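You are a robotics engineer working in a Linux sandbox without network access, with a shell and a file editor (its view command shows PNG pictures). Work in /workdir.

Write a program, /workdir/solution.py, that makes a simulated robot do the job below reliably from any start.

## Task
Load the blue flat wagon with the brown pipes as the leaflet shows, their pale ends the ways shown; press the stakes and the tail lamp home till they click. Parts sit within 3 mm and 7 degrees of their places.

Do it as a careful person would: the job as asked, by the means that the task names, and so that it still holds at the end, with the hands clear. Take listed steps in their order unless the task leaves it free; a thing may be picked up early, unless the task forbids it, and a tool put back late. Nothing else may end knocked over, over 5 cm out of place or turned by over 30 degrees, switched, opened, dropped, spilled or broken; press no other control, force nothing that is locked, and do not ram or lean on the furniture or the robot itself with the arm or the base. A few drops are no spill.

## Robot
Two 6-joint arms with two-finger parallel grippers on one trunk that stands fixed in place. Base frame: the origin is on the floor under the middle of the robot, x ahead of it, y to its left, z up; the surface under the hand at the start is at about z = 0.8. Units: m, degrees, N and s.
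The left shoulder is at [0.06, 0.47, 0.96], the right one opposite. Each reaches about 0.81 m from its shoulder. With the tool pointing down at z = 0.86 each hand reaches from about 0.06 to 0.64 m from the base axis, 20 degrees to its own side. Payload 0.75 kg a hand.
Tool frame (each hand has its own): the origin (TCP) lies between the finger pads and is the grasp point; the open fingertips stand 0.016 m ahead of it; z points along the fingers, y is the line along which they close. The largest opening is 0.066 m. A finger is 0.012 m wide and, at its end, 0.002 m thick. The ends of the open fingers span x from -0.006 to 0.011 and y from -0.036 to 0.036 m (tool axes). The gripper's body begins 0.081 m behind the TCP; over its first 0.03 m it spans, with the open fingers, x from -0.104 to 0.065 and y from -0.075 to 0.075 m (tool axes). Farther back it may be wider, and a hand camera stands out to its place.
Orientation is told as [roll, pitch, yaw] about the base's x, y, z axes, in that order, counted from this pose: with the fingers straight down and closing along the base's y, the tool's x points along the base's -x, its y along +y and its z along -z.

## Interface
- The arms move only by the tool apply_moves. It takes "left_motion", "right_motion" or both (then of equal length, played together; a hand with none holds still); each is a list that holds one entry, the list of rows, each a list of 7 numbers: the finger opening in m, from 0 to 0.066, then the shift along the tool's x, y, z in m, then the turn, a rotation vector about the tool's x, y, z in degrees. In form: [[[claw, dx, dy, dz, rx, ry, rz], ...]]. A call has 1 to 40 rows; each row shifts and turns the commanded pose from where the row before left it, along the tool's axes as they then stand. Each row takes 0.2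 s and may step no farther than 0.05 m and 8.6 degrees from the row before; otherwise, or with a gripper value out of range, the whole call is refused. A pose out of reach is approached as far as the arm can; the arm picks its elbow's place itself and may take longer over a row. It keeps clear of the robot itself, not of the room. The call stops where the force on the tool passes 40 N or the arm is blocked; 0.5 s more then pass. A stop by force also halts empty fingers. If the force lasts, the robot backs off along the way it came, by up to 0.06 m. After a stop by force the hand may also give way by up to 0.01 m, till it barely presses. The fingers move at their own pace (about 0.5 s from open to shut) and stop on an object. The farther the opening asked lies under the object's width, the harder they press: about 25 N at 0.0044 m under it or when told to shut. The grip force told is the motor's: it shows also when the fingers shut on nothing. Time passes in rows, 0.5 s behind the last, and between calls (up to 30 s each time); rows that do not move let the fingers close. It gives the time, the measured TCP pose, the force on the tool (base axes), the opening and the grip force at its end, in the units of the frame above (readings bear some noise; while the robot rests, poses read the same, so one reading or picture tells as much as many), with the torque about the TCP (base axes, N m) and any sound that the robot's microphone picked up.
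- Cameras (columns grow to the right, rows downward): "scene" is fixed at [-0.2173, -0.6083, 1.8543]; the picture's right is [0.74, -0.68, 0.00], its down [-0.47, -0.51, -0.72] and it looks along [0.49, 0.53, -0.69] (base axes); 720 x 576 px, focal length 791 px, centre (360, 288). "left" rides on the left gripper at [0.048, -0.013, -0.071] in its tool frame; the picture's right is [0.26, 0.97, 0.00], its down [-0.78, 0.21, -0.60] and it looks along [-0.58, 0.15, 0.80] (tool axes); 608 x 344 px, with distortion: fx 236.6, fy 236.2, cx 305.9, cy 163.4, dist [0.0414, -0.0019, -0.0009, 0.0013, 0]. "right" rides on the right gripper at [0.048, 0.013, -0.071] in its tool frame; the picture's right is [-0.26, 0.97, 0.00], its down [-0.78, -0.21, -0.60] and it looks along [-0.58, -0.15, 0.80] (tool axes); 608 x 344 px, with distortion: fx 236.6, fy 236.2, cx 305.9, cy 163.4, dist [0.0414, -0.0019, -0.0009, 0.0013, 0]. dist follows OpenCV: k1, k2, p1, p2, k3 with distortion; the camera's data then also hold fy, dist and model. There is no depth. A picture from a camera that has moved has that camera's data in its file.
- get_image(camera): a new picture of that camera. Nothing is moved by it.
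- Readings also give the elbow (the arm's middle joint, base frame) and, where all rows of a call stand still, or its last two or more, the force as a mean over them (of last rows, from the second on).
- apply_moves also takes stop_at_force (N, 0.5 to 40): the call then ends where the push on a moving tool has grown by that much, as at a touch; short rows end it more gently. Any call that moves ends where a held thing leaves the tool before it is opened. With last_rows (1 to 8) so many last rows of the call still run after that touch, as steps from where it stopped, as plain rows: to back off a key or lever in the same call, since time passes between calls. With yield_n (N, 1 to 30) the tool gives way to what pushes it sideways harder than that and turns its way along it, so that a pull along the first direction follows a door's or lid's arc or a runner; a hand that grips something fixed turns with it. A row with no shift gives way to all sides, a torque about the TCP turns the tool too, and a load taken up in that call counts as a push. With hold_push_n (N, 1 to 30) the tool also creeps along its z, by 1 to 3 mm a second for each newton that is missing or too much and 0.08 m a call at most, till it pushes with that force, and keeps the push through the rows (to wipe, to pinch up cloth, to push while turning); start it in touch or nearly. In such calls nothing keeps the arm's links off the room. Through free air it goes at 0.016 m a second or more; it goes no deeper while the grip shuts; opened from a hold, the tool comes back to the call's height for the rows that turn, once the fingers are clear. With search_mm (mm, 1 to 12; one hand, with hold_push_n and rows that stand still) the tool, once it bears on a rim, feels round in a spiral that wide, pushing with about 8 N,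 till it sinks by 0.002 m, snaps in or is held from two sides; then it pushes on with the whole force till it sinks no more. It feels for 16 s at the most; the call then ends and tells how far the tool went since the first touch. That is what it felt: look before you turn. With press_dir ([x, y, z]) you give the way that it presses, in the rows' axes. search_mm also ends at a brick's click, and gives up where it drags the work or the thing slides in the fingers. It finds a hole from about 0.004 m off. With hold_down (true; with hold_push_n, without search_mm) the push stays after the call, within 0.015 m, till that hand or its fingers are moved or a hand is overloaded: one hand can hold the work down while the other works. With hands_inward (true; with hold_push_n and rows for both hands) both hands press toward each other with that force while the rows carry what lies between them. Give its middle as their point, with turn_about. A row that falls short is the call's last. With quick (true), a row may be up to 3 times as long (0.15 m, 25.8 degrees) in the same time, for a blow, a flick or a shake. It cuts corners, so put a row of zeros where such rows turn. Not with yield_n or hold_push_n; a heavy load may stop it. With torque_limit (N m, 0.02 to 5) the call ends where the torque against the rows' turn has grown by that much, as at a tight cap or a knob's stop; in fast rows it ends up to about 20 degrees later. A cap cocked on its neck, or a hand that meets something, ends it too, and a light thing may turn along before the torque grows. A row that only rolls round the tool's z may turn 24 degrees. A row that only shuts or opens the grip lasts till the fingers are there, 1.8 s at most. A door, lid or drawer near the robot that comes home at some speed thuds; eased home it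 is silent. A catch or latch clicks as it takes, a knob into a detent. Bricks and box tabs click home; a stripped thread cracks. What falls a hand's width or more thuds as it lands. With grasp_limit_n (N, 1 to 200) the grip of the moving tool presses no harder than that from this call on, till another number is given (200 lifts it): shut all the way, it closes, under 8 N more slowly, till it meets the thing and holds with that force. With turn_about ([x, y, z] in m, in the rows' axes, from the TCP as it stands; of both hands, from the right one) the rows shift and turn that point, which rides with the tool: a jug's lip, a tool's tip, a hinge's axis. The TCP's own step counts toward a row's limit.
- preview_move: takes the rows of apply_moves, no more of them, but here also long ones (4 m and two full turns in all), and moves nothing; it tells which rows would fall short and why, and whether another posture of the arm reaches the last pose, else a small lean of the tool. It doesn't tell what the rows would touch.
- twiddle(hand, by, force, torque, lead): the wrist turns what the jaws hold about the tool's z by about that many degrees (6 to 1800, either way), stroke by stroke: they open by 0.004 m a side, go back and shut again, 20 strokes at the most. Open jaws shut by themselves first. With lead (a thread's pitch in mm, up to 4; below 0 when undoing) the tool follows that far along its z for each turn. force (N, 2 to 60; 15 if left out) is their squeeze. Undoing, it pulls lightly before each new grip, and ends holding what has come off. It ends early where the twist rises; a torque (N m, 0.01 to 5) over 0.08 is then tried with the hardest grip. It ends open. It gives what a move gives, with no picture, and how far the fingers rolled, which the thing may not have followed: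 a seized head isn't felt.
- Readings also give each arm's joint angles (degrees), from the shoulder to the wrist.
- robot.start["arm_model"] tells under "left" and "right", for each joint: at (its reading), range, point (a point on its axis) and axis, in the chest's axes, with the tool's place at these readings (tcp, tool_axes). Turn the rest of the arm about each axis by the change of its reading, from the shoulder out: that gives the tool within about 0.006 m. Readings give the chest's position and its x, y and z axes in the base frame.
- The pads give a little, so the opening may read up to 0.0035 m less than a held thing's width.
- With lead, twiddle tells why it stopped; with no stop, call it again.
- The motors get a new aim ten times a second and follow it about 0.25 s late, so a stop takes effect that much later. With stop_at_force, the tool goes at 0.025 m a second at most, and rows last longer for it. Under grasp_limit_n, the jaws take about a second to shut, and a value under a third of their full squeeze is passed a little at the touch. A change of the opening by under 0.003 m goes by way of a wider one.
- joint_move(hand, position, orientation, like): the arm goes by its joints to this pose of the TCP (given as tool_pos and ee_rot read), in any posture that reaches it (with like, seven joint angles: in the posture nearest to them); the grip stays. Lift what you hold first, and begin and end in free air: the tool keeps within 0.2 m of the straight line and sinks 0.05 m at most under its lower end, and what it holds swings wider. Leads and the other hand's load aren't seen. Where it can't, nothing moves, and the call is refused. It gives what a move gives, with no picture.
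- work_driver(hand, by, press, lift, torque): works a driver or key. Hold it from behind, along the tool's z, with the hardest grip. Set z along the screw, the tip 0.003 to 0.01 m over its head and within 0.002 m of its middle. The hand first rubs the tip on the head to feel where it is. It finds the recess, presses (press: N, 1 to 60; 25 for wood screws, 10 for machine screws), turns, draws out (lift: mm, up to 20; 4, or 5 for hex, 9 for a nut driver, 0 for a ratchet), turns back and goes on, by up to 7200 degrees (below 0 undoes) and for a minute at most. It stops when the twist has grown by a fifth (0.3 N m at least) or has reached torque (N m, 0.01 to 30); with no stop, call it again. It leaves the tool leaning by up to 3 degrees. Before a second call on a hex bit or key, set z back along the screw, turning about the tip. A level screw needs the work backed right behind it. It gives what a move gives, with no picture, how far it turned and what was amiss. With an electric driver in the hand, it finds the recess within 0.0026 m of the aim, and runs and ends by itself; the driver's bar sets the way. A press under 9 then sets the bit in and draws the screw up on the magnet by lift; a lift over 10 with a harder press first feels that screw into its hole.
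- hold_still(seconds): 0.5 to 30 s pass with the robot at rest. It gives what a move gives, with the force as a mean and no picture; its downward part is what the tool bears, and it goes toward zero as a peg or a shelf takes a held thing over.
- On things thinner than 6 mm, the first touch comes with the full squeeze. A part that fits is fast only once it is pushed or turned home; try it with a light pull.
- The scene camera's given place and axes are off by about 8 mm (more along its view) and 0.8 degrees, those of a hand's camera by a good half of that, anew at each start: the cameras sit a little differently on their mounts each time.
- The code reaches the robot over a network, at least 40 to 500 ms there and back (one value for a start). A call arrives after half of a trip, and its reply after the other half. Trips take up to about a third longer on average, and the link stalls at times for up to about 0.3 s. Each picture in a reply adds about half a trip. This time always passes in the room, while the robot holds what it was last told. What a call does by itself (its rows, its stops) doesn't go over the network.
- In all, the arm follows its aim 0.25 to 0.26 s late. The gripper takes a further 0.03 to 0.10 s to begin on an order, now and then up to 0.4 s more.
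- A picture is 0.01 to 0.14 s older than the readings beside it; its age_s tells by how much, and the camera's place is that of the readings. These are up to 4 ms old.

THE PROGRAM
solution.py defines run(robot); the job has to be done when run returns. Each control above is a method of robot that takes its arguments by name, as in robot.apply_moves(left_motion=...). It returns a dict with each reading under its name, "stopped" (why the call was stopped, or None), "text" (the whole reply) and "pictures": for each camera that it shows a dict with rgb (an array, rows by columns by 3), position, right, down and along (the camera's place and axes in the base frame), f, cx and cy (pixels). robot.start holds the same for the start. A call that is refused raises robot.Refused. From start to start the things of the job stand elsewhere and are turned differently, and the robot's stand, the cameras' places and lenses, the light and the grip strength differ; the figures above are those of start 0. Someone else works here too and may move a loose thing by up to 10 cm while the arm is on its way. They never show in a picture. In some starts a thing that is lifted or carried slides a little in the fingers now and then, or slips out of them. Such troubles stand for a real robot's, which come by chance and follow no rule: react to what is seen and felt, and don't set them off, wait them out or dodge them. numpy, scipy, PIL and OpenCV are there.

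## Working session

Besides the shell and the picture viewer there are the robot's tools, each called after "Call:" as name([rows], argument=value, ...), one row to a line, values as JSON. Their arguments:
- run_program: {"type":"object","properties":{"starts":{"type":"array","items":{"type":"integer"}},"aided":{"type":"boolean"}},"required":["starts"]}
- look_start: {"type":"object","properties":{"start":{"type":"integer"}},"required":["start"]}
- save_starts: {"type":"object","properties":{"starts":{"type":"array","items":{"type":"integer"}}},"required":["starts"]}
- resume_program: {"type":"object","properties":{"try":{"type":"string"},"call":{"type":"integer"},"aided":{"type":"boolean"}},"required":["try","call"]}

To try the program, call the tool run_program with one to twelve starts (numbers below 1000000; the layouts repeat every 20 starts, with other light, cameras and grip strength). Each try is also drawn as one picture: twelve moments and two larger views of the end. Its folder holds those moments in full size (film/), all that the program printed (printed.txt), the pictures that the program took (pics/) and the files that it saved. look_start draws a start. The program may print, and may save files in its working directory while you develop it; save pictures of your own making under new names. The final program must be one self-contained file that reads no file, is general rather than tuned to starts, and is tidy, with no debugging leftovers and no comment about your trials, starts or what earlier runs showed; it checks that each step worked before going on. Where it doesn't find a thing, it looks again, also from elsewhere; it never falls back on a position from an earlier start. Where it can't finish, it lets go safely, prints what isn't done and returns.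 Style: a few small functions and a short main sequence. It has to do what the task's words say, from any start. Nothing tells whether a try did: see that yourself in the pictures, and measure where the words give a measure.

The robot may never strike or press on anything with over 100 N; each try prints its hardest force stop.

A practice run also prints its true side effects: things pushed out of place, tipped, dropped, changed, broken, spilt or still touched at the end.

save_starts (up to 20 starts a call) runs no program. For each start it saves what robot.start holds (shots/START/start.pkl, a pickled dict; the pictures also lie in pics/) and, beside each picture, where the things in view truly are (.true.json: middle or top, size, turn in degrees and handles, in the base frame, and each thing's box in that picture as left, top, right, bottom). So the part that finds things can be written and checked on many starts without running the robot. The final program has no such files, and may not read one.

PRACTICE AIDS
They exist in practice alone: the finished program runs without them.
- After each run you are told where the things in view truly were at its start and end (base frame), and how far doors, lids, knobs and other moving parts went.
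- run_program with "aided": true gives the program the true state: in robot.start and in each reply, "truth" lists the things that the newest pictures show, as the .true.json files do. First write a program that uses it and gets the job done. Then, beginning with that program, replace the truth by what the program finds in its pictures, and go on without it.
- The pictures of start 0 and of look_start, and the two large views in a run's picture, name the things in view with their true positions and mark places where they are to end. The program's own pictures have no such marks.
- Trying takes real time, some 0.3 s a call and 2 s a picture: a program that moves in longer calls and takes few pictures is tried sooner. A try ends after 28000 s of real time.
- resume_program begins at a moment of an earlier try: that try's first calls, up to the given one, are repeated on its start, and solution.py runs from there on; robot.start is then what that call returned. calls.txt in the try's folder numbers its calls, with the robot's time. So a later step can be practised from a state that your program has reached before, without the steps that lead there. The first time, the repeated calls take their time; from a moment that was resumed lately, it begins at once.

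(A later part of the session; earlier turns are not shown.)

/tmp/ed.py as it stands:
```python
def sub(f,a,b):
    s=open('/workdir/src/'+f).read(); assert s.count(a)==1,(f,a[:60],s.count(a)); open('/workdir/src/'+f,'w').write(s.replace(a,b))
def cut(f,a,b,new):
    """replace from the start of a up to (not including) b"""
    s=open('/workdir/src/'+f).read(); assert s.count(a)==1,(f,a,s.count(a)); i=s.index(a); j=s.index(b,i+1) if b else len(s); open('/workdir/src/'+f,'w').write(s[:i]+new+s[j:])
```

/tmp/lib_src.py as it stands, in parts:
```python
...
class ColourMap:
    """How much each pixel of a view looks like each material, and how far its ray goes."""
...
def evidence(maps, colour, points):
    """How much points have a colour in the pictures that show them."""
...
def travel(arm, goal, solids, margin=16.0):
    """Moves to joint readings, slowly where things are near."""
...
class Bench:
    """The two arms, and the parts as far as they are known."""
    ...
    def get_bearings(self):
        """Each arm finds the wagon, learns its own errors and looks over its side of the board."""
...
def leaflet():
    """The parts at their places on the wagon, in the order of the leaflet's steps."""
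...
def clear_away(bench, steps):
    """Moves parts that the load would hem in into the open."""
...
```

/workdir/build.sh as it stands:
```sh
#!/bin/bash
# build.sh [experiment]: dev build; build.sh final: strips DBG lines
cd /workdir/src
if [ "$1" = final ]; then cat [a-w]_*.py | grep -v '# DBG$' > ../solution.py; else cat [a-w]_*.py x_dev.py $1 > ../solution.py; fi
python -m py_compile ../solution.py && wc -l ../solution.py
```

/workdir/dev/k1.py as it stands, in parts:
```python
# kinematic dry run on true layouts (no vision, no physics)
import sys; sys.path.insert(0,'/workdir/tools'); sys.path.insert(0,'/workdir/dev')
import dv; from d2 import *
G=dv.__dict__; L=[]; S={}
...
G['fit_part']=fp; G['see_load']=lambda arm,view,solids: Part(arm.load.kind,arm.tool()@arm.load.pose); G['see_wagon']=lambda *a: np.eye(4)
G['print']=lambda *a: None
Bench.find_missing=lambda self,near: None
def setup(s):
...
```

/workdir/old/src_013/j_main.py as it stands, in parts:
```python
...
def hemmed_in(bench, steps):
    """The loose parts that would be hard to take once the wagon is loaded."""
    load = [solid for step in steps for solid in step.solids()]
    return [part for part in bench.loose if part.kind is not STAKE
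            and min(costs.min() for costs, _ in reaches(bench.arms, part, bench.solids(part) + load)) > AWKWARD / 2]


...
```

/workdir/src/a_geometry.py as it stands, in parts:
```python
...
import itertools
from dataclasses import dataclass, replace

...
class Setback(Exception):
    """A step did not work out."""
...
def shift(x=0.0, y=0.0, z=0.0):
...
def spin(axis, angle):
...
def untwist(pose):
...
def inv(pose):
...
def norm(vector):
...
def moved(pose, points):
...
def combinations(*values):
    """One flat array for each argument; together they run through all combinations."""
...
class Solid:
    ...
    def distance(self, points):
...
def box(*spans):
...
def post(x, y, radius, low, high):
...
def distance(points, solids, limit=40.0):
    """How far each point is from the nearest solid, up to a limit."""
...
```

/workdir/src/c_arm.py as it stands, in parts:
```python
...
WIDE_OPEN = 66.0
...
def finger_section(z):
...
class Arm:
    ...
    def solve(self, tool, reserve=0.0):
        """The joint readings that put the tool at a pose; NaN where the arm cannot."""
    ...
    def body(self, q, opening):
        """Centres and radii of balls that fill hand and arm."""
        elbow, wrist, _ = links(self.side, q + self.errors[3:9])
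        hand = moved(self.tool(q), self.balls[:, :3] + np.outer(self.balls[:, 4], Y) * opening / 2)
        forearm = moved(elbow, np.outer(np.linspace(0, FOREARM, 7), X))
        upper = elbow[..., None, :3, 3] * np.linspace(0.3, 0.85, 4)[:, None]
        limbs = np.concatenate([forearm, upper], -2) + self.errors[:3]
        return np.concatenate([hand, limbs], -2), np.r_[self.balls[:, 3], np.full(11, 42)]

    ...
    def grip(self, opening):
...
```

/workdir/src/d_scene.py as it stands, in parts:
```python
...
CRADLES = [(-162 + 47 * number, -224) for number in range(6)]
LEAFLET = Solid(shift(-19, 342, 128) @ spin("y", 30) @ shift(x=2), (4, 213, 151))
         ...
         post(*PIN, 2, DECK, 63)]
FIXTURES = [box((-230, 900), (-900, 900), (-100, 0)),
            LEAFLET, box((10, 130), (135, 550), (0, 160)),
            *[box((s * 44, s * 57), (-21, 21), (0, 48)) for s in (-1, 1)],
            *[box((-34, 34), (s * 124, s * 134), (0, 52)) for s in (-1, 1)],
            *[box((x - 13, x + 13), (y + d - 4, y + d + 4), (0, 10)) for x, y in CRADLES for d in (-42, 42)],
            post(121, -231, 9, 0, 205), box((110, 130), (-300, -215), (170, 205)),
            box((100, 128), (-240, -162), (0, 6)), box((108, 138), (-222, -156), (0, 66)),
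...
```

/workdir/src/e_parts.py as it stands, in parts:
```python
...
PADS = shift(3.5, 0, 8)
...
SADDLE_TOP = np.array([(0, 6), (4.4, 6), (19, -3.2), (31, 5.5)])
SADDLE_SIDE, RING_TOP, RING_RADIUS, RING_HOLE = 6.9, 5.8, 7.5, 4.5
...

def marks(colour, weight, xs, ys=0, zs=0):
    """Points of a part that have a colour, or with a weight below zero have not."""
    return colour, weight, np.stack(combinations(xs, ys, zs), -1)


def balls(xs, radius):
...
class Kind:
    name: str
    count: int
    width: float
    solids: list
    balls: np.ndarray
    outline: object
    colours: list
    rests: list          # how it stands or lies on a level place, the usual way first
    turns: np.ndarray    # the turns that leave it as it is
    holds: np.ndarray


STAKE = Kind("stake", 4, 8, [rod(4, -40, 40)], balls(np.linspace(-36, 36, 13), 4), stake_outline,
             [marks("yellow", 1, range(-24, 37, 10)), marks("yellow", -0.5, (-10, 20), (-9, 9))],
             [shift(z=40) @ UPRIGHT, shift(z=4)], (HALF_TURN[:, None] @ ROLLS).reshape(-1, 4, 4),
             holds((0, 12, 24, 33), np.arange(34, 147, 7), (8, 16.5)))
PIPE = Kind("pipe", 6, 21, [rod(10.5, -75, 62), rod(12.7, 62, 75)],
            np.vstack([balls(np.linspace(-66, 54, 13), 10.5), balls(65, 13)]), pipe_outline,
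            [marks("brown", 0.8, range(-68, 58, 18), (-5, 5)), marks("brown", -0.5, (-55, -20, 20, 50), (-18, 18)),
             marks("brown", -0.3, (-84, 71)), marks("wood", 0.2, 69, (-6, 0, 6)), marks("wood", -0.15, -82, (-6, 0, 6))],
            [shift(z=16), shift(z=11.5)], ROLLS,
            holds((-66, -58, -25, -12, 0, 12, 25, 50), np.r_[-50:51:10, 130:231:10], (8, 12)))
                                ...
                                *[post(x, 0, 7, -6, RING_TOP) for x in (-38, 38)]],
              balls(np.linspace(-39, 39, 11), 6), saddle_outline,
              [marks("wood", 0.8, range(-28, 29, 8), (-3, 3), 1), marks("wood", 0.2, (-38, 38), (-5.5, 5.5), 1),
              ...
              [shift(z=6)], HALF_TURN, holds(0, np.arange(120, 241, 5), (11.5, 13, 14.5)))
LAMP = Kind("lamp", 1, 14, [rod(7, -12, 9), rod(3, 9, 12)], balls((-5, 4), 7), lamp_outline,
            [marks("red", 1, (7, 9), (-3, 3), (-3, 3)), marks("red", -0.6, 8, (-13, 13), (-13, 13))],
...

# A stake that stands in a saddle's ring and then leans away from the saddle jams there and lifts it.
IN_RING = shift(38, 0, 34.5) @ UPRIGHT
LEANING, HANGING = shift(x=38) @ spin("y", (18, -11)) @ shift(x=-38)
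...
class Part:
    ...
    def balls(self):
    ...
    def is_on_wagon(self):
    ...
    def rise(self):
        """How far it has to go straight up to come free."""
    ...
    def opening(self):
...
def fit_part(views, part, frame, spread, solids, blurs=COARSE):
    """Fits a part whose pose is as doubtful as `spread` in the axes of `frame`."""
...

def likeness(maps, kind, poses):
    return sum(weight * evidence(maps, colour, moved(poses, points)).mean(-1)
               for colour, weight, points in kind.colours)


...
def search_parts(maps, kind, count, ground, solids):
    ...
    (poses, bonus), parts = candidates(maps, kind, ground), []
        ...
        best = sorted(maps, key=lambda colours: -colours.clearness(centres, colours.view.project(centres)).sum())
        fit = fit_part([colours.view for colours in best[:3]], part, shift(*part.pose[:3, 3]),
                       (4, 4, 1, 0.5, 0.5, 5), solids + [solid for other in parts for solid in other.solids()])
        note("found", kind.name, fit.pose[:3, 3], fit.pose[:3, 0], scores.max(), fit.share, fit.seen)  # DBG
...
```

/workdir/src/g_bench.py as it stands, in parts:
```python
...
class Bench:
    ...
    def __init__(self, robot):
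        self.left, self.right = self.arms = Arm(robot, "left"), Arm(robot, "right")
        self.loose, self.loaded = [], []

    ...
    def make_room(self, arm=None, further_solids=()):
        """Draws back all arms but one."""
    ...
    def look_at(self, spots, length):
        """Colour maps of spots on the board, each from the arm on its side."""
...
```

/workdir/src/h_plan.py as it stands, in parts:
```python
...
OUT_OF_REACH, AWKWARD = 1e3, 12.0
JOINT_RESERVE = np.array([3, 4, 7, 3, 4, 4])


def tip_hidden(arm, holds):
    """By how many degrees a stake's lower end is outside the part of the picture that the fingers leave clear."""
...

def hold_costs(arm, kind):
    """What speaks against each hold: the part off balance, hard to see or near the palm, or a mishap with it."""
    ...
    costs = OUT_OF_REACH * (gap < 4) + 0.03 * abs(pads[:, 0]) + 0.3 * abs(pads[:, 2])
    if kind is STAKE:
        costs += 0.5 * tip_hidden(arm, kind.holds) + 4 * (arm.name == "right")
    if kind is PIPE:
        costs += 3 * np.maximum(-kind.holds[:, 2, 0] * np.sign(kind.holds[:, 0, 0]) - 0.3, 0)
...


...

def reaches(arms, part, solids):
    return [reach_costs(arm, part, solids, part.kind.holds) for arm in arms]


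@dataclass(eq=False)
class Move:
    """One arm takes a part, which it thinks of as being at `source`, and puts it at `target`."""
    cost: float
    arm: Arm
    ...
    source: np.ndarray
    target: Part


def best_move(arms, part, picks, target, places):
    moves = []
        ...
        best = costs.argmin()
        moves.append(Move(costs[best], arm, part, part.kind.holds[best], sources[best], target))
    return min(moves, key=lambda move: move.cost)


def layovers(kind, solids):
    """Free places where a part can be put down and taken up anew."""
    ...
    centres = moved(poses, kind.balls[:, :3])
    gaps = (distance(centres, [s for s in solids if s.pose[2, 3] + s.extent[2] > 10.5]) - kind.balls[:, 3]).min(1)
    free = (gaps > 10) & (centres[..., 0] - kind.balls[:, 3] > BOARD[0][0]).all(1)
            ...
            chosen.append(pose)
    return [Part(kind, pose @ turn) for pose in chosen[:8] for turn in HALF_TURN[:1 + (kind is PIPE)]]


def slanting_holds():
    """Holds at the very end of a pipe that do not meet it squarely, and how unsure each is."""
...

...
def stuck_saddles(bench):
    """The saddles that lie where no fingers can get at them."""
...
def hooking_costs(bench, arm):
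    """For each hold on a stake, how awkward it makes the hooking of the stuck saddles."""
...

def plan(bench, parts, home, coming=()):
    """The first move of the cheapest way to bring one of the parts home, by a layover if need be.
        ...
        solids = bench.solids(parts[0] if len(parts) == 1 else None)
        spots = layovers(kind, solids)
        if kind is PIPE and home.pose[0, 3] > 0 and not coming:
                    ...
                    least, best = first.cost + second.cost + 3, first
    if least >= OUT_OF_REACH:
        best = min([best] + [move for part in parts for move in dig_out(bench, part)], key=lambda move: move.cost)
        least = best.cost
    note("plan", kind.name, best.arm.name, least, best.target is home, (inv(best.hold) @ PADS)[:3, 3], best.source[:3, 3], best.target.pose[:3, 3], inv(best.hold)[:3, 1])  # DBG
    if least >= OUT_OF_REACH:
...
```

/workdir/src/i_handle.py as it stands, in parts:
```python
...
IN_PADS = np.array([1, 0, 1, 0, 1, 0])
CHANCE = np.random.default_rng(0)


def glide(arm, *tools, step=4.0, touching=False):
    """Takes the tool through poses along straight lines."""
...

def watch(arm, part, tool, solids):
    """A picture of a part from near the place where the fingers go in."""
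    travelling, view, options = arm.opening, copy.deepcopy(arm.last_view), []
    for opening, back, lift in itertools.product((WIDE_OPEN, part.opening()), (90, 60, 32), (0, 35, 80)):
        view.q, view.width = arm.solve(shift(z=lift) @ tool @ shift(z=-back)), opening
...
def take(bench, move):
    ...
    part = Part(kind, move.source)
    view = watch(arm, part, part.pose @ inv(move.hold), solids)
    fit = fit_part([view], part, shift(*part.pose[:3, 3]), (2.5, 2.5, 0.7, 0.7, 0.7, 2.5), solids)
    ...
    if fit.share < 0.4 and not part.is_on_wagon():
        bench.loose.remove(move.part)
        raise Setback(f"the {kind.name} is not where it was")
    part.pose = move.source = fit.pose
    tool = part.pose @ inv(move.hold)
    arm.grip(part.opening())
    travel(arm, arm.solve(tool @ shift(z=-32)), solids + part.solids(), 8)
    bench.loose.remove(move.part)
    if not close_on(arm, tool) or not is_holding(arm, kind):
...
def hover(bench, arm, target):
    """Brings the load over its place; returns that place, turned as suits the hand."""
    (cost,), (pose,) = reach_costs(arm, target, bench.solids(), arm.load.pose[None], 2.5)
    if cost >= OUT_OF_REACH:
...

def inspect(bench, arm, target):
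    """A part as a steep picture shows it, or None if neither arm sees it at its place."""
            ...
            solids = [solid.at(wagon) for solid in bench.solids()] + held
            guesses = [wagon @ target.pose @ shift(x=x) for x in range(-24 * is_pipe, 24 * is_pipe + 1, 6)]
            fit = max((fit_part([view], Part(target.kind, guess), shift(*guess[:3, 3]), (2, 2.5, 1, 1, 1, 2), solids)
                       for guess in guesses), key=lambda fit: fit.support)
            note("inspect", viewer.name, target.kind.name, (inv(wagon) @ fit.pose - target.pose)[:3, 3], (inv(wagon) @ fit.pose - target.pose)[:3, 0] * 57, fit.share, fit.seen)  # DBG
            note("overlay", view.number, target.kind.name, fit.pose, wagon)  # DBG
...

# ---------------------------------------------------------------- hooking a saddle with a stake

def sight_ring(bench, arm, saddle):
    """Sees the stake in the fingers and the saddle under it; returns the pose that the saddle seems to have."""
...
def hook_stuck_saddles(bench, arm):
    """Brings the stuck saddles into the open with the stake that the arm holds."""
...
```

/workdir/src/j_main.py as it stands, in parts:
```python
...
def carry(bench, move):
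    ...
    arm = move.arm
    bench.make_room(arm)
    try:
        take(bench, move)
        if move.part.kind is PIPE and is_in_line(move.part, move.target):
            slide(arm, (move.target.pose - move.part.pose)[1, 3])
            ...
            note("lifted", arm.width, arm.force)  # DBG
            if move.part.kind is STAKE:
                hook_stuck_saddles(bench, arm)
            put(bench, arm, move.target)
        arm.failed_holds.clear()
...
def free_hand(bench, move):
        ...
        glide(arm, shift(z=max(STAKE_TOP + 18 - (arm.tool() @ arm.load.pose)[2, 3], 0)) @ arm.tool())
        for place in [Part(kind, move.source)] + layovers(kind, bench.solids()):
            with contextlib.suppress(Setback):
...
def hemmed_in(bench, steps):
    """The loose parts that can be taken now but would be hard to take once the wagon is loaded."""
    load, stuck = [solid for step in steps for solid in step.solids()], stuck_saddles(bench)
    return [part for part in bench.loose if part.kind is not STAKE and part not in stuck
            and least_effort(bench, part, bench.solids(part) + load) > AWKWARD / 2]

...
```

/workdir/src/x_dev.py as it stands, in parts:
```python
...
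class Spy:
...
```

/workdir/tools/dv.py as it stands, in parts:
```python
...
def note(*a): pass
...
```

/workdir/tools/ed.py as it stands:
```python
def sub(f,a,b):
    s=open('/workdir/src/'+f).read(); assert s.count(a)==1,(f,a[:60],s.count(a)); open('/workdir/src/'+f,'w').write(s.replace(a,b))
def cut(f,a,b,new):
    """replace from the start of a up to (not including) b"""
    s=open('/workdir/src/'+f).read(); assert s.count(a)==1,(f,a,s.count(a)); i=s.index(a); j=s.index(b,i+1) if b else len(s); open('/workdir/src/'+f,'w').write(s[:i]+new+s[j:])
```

```bash
cd /workdir && cat > /tmp/e.py <<'E'
import sys; sys.path.insert(0,'/workdir/tools')
from ed import *
# ---- scene
sub('d_scene.py','''FIXTURES = [box((-230, 900), (-900, 900), (-100, 0)),
            LEAFLET, box((10, 130), (135, 550), (0, 160)),''','''GROUND = [box((-230, 900), (-900, 900), (-100, 0)),
          *[box((x - 13, x + 13), (y + d - 4, y + d + 4), (0, 10)) for x, y in CRADLES for d in (-42, 42)]]
FIXTURES = [*GROUND, LEAFLET, box((10, 130), (135, 550), (0, 160)),''')
sub('d_scene.py','''            *[box((x - 13, x + 13), (y + d - 4, y + d + 4), (0, 10)) for x, y in CRADLES for d in (-42, 42)],
            post(121''','''            post(121''')
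# ---- parts
sub('e_parts.py','''def marks(colour''','''def rod_skin(radius, start, end):
    x, angle = combinations(np.linspace(start, end, int((end - start) / 6) + 2), np.radians(np.arange(0, 360, 36)))
    return np.c_[x, radius * np.cos(angle), radius * np.sin(angle)]


def saddle_skin():
    x, side, level = combinations(np.arange(-45, 46, 2.5), (-1, 1), (0, 0.5, 1))
    half = np.where(abs(x) < 35, SADDLE_SIDE, np.sqrt(np.maximum(RING_RADIUS ** 2 - (abs(x) - 38) ** 2, 0)))
    return np.c_[x, side * half, level * (np.interp(abs(x), *SADDLE_TOP.T) + 6) - 6]


def marks(colour''')
sub('e_parts.py','''    balls: np.ndarray
    outline''','''    balls: np.ndarray
    skin: np.ndarray
    outline''')
sub('e_parts.py',"balls(np.linspace(-36, 36, 13), 4), stake_outline,","balls(np.linspace(-36, 36, 13), 4),\n             rod_skin(4, -40, 40), stake_outline,")
sub('e_parts.py',"holds((0, 12, 24, 33),","holds((0, 12, 24),")
sub('e_parts.py',"balls(65, 13)]), pipe_outline,","balls(65, 13)]),\n            np.vstack([rod_skin(10.7, -75, 62), rod_skin(12.7, 62, 75)]), pipe_outline,")
sub('e_parts.py',"balls(np.linspace(-39, 39, 11), 6), saddle_outline,","balls(np.linspace(-39, 39, 11), 6), saddle_skin(), saddle_outline,")
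sub('e_parts.py',"balls((-5, 4), 7), lamp_outline,","balls((-5, 4), 7), rod_skin(7.2, -12, 9), lamp_outline,")
cut('e_parts.py',"\n# A stake that stands in a saddle's ring","\n\n@dataclass(eq=False)\nclass Part","REVERSED = shift(x=-13) @ spin(\"z\", 180)  # a pipe the other way round, its brown part in the same place\n")
sub('e_parts.py','''def likeness(''','''def fit_resting(views, part, spread, solids, slides=(0,)):
    """Fits a part that lies or stands free; a pipe may also lie the other way round, or farther along."""
    guesses = [part.pose]
    if part.kind is PIPE:
        guesses = [part.pose @ shift(x=x) @ turn for turn in (np.eye(4), REVERSED) for x in slides]
    fits = [fit_part(views, Part(part.kind, guess), shift(*guess[:3, 3]), spread, solids) for guess in guesses]
    note("ways", [fit.support for fit in fits]) if part.kind is PIPE else None  # DBG
    return max(fits, key=lambda fit: fit.support + 4 * (fit.pose[:3, 0] @ part.pose[:3, 0] > 0))


def likeness(''')
sub('e_parts.py','''        fit = fit_part([colours.view for colours in best[:3]], part, shift(*part.pose[:3, 3]),
                       (4, 4, 1, 0.5, 0.5, 5), solids + [solid for other in parts for solid in other.solids()])''','''        fit = fit_resting([colours.view for colours in best[:3]], part, (4, 4, 1, 0.5, 0.5, 5),
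                          solids + [solid for other in parts for solid in other.solids()], (0, -5, 5))''')
sub('a_geometry.py',"from dataclasses import dataclass, replace","from dataclasses import dataclass")
# ---- arm
sub('c_arm.py',"self.balls[:, :3] + np.outer(self.balls[:, 4], Y) * opening / 2)","self.balls[:, :3] + np.multiply.outer(opening / 2, self.balls[:, 4:] * Y))")
# ---- plan
cut('h_plan.py','def hold_costs','def reaches','''def mishap_costs(arm, holds):
    """Holds like those that have just failed are avoided."""
    return sum(0.5 + 1.5 * (norm(untwist(inv(hold) @ holds)) < 15) for hold in arm.failed_holds)


def hold_costs(arm, kind):
    """What speaks against each hold: the part off balance, hard to see or near the palm."""
    palm = arm.balls[arm.balls[:, 4] == 0]
    gap = (distance(moved(inv(kind.holds), palm[:, :3]), kind.solids, 60.0) - palm[:, 3]).min(1)
    pads = (inv(kind.holds) @ PADS)[:, :3, 3]
    costs = OUT_OF_REACH * (gap < 4) + 0.03 * abs(pads[:, 0]) + 0.3 * abs(pads[:, 2])
    if kind is STAKE:
        costs += 0.5 * tip_hidden(arm, kind.holds) + 4 * (arm.name == "right")
    if kind is PIPE:
        costs += 3 * np.maximum(-kind.holds[:, 2, 0] * np.sign(kind.holds[:, 0, 0]) - 0.3, 0)
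    return costs + mishap_costs(arm, kind.holds)


def tool_costs(arm, tools, openings, rise, solids, leeway=0.0, reserve=JOINT_RESERVE):
    """How awkward it is to have the tool at each pose, and on its way there and back."""
    tilt = np.degrees(np.arccos(np.clip(-tools[..., 2, 2], -1, 1)))
    costs, usable, crowding = np.square(tilt / 45), tilt < 70, np.zeros(tilt.shape)
    doubt = np.clip(np.r_[10 - arm.balls[:, 2], np.full(11, 200)] / 30, 0, 8)
    for stage, tool in enumerate([tools, shift(z=rise) @ tools, tools @ shift(z=-15), tools @ shift(z=-APPROACH)]):
        q = arm.solve(tool[usable], reserve)
        usable[usable] = reached = ~np.isnan(q[:, 0])
        q = q[reached]
        centres, radii = arm.body(q, np.broadcast_to(openings, tilt.shape)[usable])
        gaps = distance(centres, solids, 60.0) - radii - doubt
        strain = np.square(np.maximum(60 - q[:, 2], 0) / 15) + np.square(np.maximum(30 - q[:, 4], 0) / 12)
        costs[usable] += (strain + np.square(q[:, 3] / 70) + np.square(q[:, 5] / 150)) / 2 * (stage < 2)
        crowding[usable] = np.maximum(crowding[usable], np.exp(-np.minimum(gaps, 20) / 2).sum(1) / 2)
        usable[usable] = gaps.min(1) > 0.3 - leeway
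    return np.where(usable, costs + crowding, OUT_OF_REACH)


def reach_costs(arm, part, solids, holds, *slack):
    """For each hold, how awkward it is to have a part at its place, and its best pose there."""
    poses = part.pose @ part.kind.turns
    costs = tool_costs(arm, poses[:, None] @ inv(holds), part.opening(), part.rise(), solids, *slack)
    return costs.min(0), poses[costs.argmin(0)]


''')
sub('h_plan.py',"JOINT_RESERVE = np.array([3, 4, 7, 3, 4, 4])","JOINT_RESERVE = np.array([3, 4, 7, 3, 4, 4])\nAPPROACH = 32\nCHANCE = np.random.default_rng(0)")
sub('i_handle.py',"CHANCE = np.random.default_rng(0)\n","")
sub('h_plan.py','''    target: Part

''','''    target: Part
    opening: float

''')
sub('h_plan.py',"part.kind.holds[best], sources[best], target))","part.kind.holds[best], sources[best], target, part.opening()))")
sub('h_plan.py',"[s for s in solids if s.pose[2, 3] + s.extent[2] > 10.5]","[solid for solid in solids if solid not in GROUND]")
cut('h_plan.py','def slanting_holds','def plan(','''def pinches(part, settings):
    """Tool poses that meet a part askew, the opening that each needs, and how unsure its hold is."""
    place, heading, roll, lean, depth = settings.T
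    tools = (shift(*moved(part.pose, np.outer(place, X)).T) @ spin("z", heading) @ spin("x", roll)
             @ spin("y", 180 + lean) @ shift(-3.6, 0, -depth))
    x, y, z = np.moveaxis(moved(inv(tools) @ part.pose, part.kind.skin), -1, 0)
    low, high = finger_section(z)[:2]
    inside = np.minimum(np.minimum(x - low, high - x), 15 - z)
    (near, far), (first, last) = [(np.where(chosen, y, 20).min(1), np.where(chosen, y, -20).max(1))
                                  for chosen in (inside > -2, (inside > 2) & (z > -8))]
    width, gripped = abs(far - near), last - first
    tools = tools @ shift(y=(near + far) / 2)
    tips = moved(tools, np.array([(3.6, 0, 16)]))[:, 0, 2] - (abs(tools[:, 2, :2]) * np.c_[0 * width + 4.8, width / 2 + 4]).sum(1)
    doubts = (np.square(tools[:, :3, 1] @ part.pose[:3, 0] / 0.35) + np.square(roll / 20) + np.square(width - gripped) / 6
              + np.square(np.maximum(part.kind.width - gripped, 0)) + 3 * np.square(np.maximum(1.5 - tips, 0)))
    return tools, width + 5, doubts


def dig_out(bench, arm, part):
    """Moves into the open for a part that is hemmed in, found by trying pinches and varying the best."""
    solids, spans = bench.solids(part), np.array([part.kind.skin[:, 0].max(), 180, 36, 60, 6])
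    settings = (0, 0, 0, 0, 12) + spans * CHANCE.uniform(-1, 1, (400000, 5))
    settings = settings[~np.isnan(arm.solve(shift(*part.pose[:3, 3]) @ spin("z", settings[:, 1]) @ spin("x", settings[:, 2])
                                            @ spin("y", 180 + settings[:, 3]) @ shift(z=-30))[:, 0])][:6000]
    for spread in (6, 5, 4, 3, 2, 1.5, 1, 0):
        tools, openings, doubts = pinches(part, settings)
        costs = doubts + tool_costs(arm, tools, openings, part.rise(), solids, 9) + mishap_costs(arm, inv(tools) @ part.pose)
        best = np.argsort(costs)[:60]
        changes = spread * np.array([0.6, 1.5, 1, 1, 0.3]) * CHANCE.normal(size=(25, len(best), 5))
        settings = np.vstack([settings[best], *(settings[best] + changes)])
    holds, moves = inv(tools[best]) @ part.pose, []
    note("pinch", arm.name, costs[best[0]], doubts[best[0]], settings[0], openings[best[0]]) if len(best) else None  # DBG
    for spot in bench.layovers(part.kind, solids) if len(best) else ():
        totals = costs[best] + reach_costs(arm, spot, solids, holds, 1.5)[0]
        choice = totals.argmin()
        moves.append(Move(totals[choice], arm, part, holds[choice], part.pose, spot, openings[best][choice]))
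    return moves


def least_effort(bench, part, solids):
    return min(costs.min() for costs, _ in reaches(bench.arms, part, solids))


''')
sub('h_plan.py','''    if kind is STAKE:
        at_home = [(costs + hooking_costs(bench, arm), poses) for arm, (costs, poses) in zip(arms, at_home)]
''','')
sub('h_plan.py',"bench.layovers(part.kind, solids)","layovers(part.kind, solids + bench.clutter)")
sub('h_plan.py',"spots = layovers(kind, solids)","spots = layovers(kind, solids + bench.clutter)")
sub('h_plan.py','''    if least >= OUT_OF_REACH:
        best = min([best] + [move for part in parts for move in dig_out(bench, part)], key=lambda move: move.cost)
        least = best.cost
''','''    if least > 2 * AWKWARD:
        for move in [move for part in parts for arm in arms for move in dig_out(bench, arm, part)]:
            if move.cost + AWKWARD / 2 < least:
                least, best = move.cost + AWKWARD / 2, move
''')
sub('g_bench.py',"self.loose, self.loaded = [], []","self.loose, self.loaded, self.clutter = [], [], []")
# ---- handle
cut('i_handle.py','\n\n# ---------------------------------------------------------------- hooking',None,'')
sub('i_handle.py','''def watch(arm, part, tool, solids):''','''def watch(arm, part, tool, narrow, solids):''')
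sub('i_handle.py',"(WIDE_OPEN, part.opening()), (90, 60, 32)","(WIDE_OPEN, narrow), (90, 60, 32)")
cut('i_handle.py','''    view = watch(arm, part, part.pose @ inv(move.hold), solids)''','''    bench.loose.remove(move.part)
    if not close_on''','''    view = watch(arm, part, part.pose @ inv(move.hold), move.opening, solids)
    fit = fit_resting([view], part, (2.5, 2.5, 0.7, 0.7, 0.7, 2.5), solids)
    note("before", kind.name, (fit.pose - part.pose)[:3, 3], fit.share, fit.seen)  # DBG
    note("overlay", view.number, kind.name, fit.pose, None)  # DBG
    if fit.share < 0.4 and not part.is_on_wagon():
        bench.loose.remove(move.part)
        raise Setback(f"the {kind.name} is not where it was")
    part.pose = move.part.pose = fit.pose
    if part.pose[:3, 0] @ move.source[:3, 0] < 0:
        raise Setback("the pipe lies the other way round")
    tool = part.pose @ inv(move.hold)
    arm.grip(move.opening)
    travel(arm, arm.solve(tool @ shift(z=-APPROACH)), solids + part.solids(), 8)
''')
sub('i_handle.py','''    arm.grip(part.opening())
    arm.load = None
    glide(arm, arm.tool() @ shift(z=-32))''','''    arm.grip(max(part.opening(), arm.width + 6))
    arm.load = None
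    glide(arm, arm.tool() @ shift(z=-APPROACH))''')
sub('i_handle.py',"arm.load.pose[None], 2.5)","arm.load.pose[None], 2.5, 0.4 * JOINT_RESERVE)")
cut('i_handle.py','''            guesses = [wagon @ target.pose @ shift(x=x)''','''            note("inspect"''','''            fit = fit_resting([view], Part(target.kind, wagon @ target.pose), (2, 2.5, 1, 1, 1, 2), solids, range(-24, 25, 6))
''')
sub('i_handle.py','''def inspect(''','''def check_spot(bench, move):
    """Makes sure that nothing has come to lie where a part is to be put down on the board."""
    arm, spot = move.arm, move.target
    colours = ColourMap(look_at(arm, spot.pose[:3, 3], (190, 230), bench.solids()), arm.tint, bench.solids())
    points = moved(spot.pose, spot.kind.skin)
    names = ["brown", "yellow", "red"] + ["wood"] * int(distance(points, GROUND[1:]).min() > 5)
    points = points[distance(points, move.part.solids()) > 25]
    covered = sum(evidence([colours], name, points) for name in names) > 0.5
    note("spot", covered.sum(), len(points))  # DBG
    if covered.sum() > 8:
        bench.clutter += spot.solids()
        bench.loose = [part for part in bench.loose if norm((part.pose - spot.pose)[:3, 3]) > 160]
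        raise Setback(f"something lies where the {spot.kind.name} was to be put down")


def inspect(''')
sub('j_main.py','''            if move.part.kind is STAKE:
                hook_stuck_saddles(bench, arm)
''','')
sub('j_main.py','''    bench.make_room(arm)
    try:''','''    bench.make_room(arm)
    if not move.target.is_on_wagon():
        check_spot(bench, move)
    try:''')
sub('j_main.py',"[Part(kind, move.source)] + layovers(kind, bench.solids())","[move.part] + layovers(kind, bench.solids() + bench.clutter)")
sub('j_main.py','''    """The loose parts that can be taken now but would be hard to take once the wagon is loaded."""
    load, stuck = [solid for step in steps for solid in step.solids()], stuck_saddles(bench)
    return [part for part in bench.loose if part.kind is not STAKE and part not in stuck
''','''    """The loose parts that would be hard to take once the wagon is loaded."""
    load = [solid for step in steps for solid in step.solids()]
    return [part for part in bench.loose if part.kind is not STAKE
''')
E
python /tmp/e.py && ./build.sh && cat tools/dv.py | head -30; cat > dev/g4.py <<'E'
from k1 import *
import builtins; P=builtins.print
def nt2(k,*a):
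    if k=='pinch' and a[1]<999: L.append('%s %.1f d%.1f %s o%.0f'%(a[0][0],a[1],a[2],np.round(a[3]).astype(int),a[4]))
G['note']=nt2
for s in map(int,sys.argv[1:]):
    b=setup(s)
    for p in b.loose:
        if p.kind is not STAKE and least_effort(b,p,b.solids(p))>AWKWARD:
            for rep in range(int(os.environ.get('REP',1))):
                L.clear(); t0=time.time(); mv=[m for a in b.arms for m in dig_out(b,a,p)]; m=min(mv,key=lambda m:m.cost)
                t=p.pose@inv(m.hold); q=m.arm.solve(np.array([t,t@shift(z=-15),t@shift(z=-32),shift(z=24)@t])); c,r=m.arm.body(q,m.opening); g=(distance(c,b.solids(p)[1:],60.)-r).min(0); j=g.argmin()
                P(s,p.kind.name[:3],p.pose[:2,3].round(),' | '.join(L),'=> %s %.1f gap %.1f%s'%(m.arm.name[0],m.cost,g[j],'F' if j<72 else 'R' if j<84 else 'C' if j<86 else 'M' if j<90 else 'A'),q[0].round().astype(int)[[2,4]],'%.0fs'%(time.time()-t0))
E
cd dev; python g4.py 0 1 6 7 8 9 10 12 13 14 19
```

```text
1681 ../solution.py
import sys,pickle,glob,os,time
sys.path.insert(0,'/workdir/tools')
from mont import mont
src=''.join(open(f).read() for f in sorted(glob.glob('/workdir/src/[a-w]_*.py')))
def note(*a): pass
exec(compile(src,'/tmp/lib_src.py','exec')); open('/tmp/lib_src.py','w').write(src)
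np.set_printoptions(suppress=True,linewidth=200,precision=2)
Wm={0:(.492,.096),1:(.492,.096),4:(.492,.096),6:(.492,.096),7:(.492,.096),12:(.492,.096),18:(.492,.096),2:(.542,.146),15:(.542,.146),3:(.442,.096),5:(.442,.096),9:(.442,.096),10:(.442,.096),16:(.442,.096),8:(.542,.196),11:(.592,.096),13:(.542,.096),14:(.442,.146),19:(.442,.146),17:(.492,.146)}
def origin(s): return np.r_[Wm[s%20],.814]*1000
def notes(run):
    out=[]; f=open(f'/workdir/runs/{run}/notes.pkl','rb')
    while True:
        try: out.append(pickle.load(f))
        except EOFError: return out
class Stub:
    def __init__(s,n): s.start=pickle.load(open(f'/workdir/shots/{n%20}/start.pkl','rb'))
def mkview(d):
    v=View(d,d['q'],d['width']); v.pose=d['pose']; v.n=d['n']; v.truth=d['truth']; return v
def load(run,final=True):
    """arms (with last calibration) and views {call number: view}"""
    s=int(run.split('start')[1]); A={h:Arm(Stub(s),h) for h in('left','right')}; V={}; N=notes(run)
    for r in N:
        if r[0]=='calibrated': A[r[1]].errors=r[2]
        if r[0]=='mount': A[r[1]].mount=r[2]
        if r[0]=='view':
            v=mkview(r[2]); v.arm=r[1]; V[v.n]=v; v.pose0=v.pose
    for v in V.values():
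        A[v.arm].locate(v)
        if not final: v.pose=v.pose0
    return A,V,N
0 sad [76. 17.] l 6.0 d2.9 [-45 -30 -10 -22  19] o22 => l 6.6 gap 1.7F [42 58] 5s
0 sad [ 52. -84.] r 11.6 d3.3 [-41 -72  11  32  17] o20 => r 13.5 gap -0.1F [39 65] 7s
1 sad [ 86. -45.] l 7.8 d1.5 [ -41 -108   17   -9   16] o21 => l 9.1 gap 0.7F [35 65] 5s
6 sad [ 73. -78.] l 244.3 d161.6 [-24 -14 -18 -27  14] o41 | r 10.4 d6.2 [-32  73 -11 -36  18] o27 => l 260.1 gap -4.4F [34 53] 7s
7 sad [85. -6.] l 4.0 d0.6 [  41 -104   12   -4   17] o21 => l 4.6 gap 3.2F [42 69] 5s
8 sad [-63.  64.] l 1.2 d0.3 [-37 -77   8  11  18] o20 => l 1.5 gap 4.5F [94 62] 7s
8 sad [86. -5.] l 3.3 d0.6 [ 43 -45   3 -25  20] o21 => l 3.9 gap 3.1C [42 56] 5s
9 sad [-56. -83.] l 4.0 d2.1 [ -44 -111   13    2   17] o21 | r 2.2 d0.8 [-40  76  -8 -27  17] o20 => l 4.6 gap 1.4F [50 69] 16s
10 sad [77. -5.] l 1.6 d0.4 [  44 -108    8    0   17] o20 => l 2.0 gap 3.5F [55 70] 7s
12 sad [  85. -101.] l 42.1 d3.8 [ -1 -21 -17 -27  19] o23 | r 13.4 d5.8 [  7 174 -18  24  17] o27 => r 16.5 gap 1.9F [34 55] 7s
13 pip [ 93. -52.] l 10.8 d5.8 [  68 -158   26   15   18] o32 | r 9.7 d3.3 [-69 -83  28  37  16] o27 => l 11.1 gap 2.1F [39 51] 7s
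14 sad [ 73. -93.] l 2.2 d0.3 [-45 -52  -3 -25  20] o20 | r 8.0 d4.0 [-33  82 -15 -28  17] o26 => l 3.1 gap 3.8F [46 55] 8s
19 sad [ 72. -70.] l 4.2 d0.1 [-43 -88   2 -24  20] o20 | r 4.0 d0.6 [-33  90 -10 -37  19] o21 => l 4.7 gap 0.7F [44 66] 10s
```

```bash
cd /workdir && cat > /tmp/e.py <<'E'
import sys; sys.path.insert(0,'/workdir/tools')
from ed import *
cut('h_plan.py','''    (near, far), (first, last) =''','''def dig_out''','''    sides = [(np.where(chosen, y, 20).min(1), np.where(chosen, y, -20).max(1))
             for chosen in (inside > -2, (inside > 2) & (z > -8), (inside > 4) & (z > -8))]
    width, gripped, well_gripped = np.diff(sides, axis=1)[:, 0]
    tools = tools @ shift(y=np.mean(sides[0], 0))
    tips = moved(tools, np.array([(3.6, 0, 16)]))[:, 0, 2] - 4.8 * abs(tools[:, 2, 0]) - (width / 2 + 4) * abs(tools[:, 2, 1])
    doubts = (np.square(tools[:, :3, 1] @ part.pose[:3, 0] / 0.35) + np.square(roll / 20) + np.square(width - gripped) / 6
              + np.square(np.maximum(part.kind.width - gripped, 0)) + np.clip(part.kind.width - well_gripped, 0, 4)
              + 3 * np.square(np.maximum(1.5 - tips, 0)))
    return tools, abs(width) + 5, doubts


''')
sub('h_plan.py','def layovers(kind, solids):','def layovers(kind, solids, count=8):')
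sub('h_plan.py','chosen[:8]','chosen[:count]')
sub('h_plan.py','layovers(part.kind, solids + bench.clutter)','layovers(part.kind, solids + bench.clutter, 40)')
E
python /tmp/e.py && cd dev && python g4.py 0 1 6 7 8 9 10 12 13 14 19
```

```text
0 sad [76. 17.] l 7.7 d3.1 [-43 -29 -10 -20  16] o24 => l 8.6 gap -0.2F [39 61] 5s
0 sad [ 52. -84.] r 15.5 d6.1 [-37 -72  11  35  19] o20 => r 17.1 gap -1.2F [42 62] 7s
1 sad [ 86. -45.] l 10.4 d6.1 [ -48 -171   13   19   14] o25 => l 11.4 gap 2.1F [41 59] 5s
6 sad [ 73. -78.] l 248.3 d165.6 [-24 -14 -18 -27  14] o41 | r 13.4 d7.3 [-40  63  -4 -33  17] o27 => r 15.4 gap -0.4R [40 49] 7s
7 sad [85. -6.] l 5.0 d0.5 [  40 -107   12   -3   14] o21 => l 6.2 gap 2.9F [41 70] 6s
8 sad [-63.  64.] l 1.8 d0.4 [-42 -75   9  14  16] o21 => l 2.4 gap 3.3F [93 62] 7s
8 sad [86. -5.] l 4.2 d0.8 [ 38 -42   1 -23  17] o22 => l 4.7 gap 3.4C [40 59] 4s
9 sad [-56. -83.] l 5.8 d2.0 [ -42 -108   14    3   15] o22 | r 3.0 d1.2 [-36  69  -7 -28  17] o22 => r 3.8 gap 3.1F [94 25] 14s
10 sad [77. -5.] l 2.3 d0.4 [  41 -113    8    1   15] o21 => l 2.9 gap 3.0F [53 71] 6s
12 sad [  85. -101.] r 17.8 d10.9 [  7 176 -18  24  17] o28 => r 19.5 gap 3.1M [34 54] 7s
13 pip [ 93. -52.] l 12.8 d6.6 [  64 -161   25   16   17] o38 | r 18.8 d1.2 [-73  72  -7 -40  13] o26 => l 13.0 gap 1.9F [36 54] 6s
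14 sad [ 73. -93.] l 2.8 d0.2 [-43 -54  -3 -23  17] o20 | r 11.0 d7.3 [-40  56  -4 -32  17] o27 => l 3.6 gap 3.4F [44 58] 9s
19 sad [ 72. -70.] l 5.1 d0.2 [-43 -90   2 -24  17] o20 | r 4.7 d1.1 [-36  88  -9 -35  17] o21 => l 5.7 gap 1.3F [47 63] 11s
```

```bash
cd /workdir && rm src/y_hook.py src/y_creep.py src/y_prev.py; cat > src/y_dig.py <<'E'

def run(robot):
    robot = Spy(robot)
    bench, steps = Bench(robot), leaflet()
    bench.get_bearings()
    clear_away(bench, steps)
    bench.make_room()
    print(round(robot.t), robot.n, round(time.process_time()))
E
./build.sh y_dig.py; cd dev; sed -i "s/G\['print'\]=lambda/G['check_spot']=lambda *a: None; G['print']=lambda/" k1.py; (UPTO=0 python k1.py 0 6 12 & UPTO=0 python k1.py 13 8 9; wait)
```

```text
1690 ../solution.py
13 25s sim82 n6 sa~ l 10 s0|pi~ l 19 s69|//
0 36s sim130 n8 sa~ l 15 s-38|sa~ r 23 s-44|R|sa~ l 9 s1|//
8 25s sim74 n6 sa~ l 8 s-39|sa~ l 11 s35|//
6 17s sim55 n4 sa~ r 20 s-37|R|//
12 18s sim46 n4 sa~ r 25 s6|R|//
9 30s sim43 n4 sa~ r 10 s-40|R|//
```

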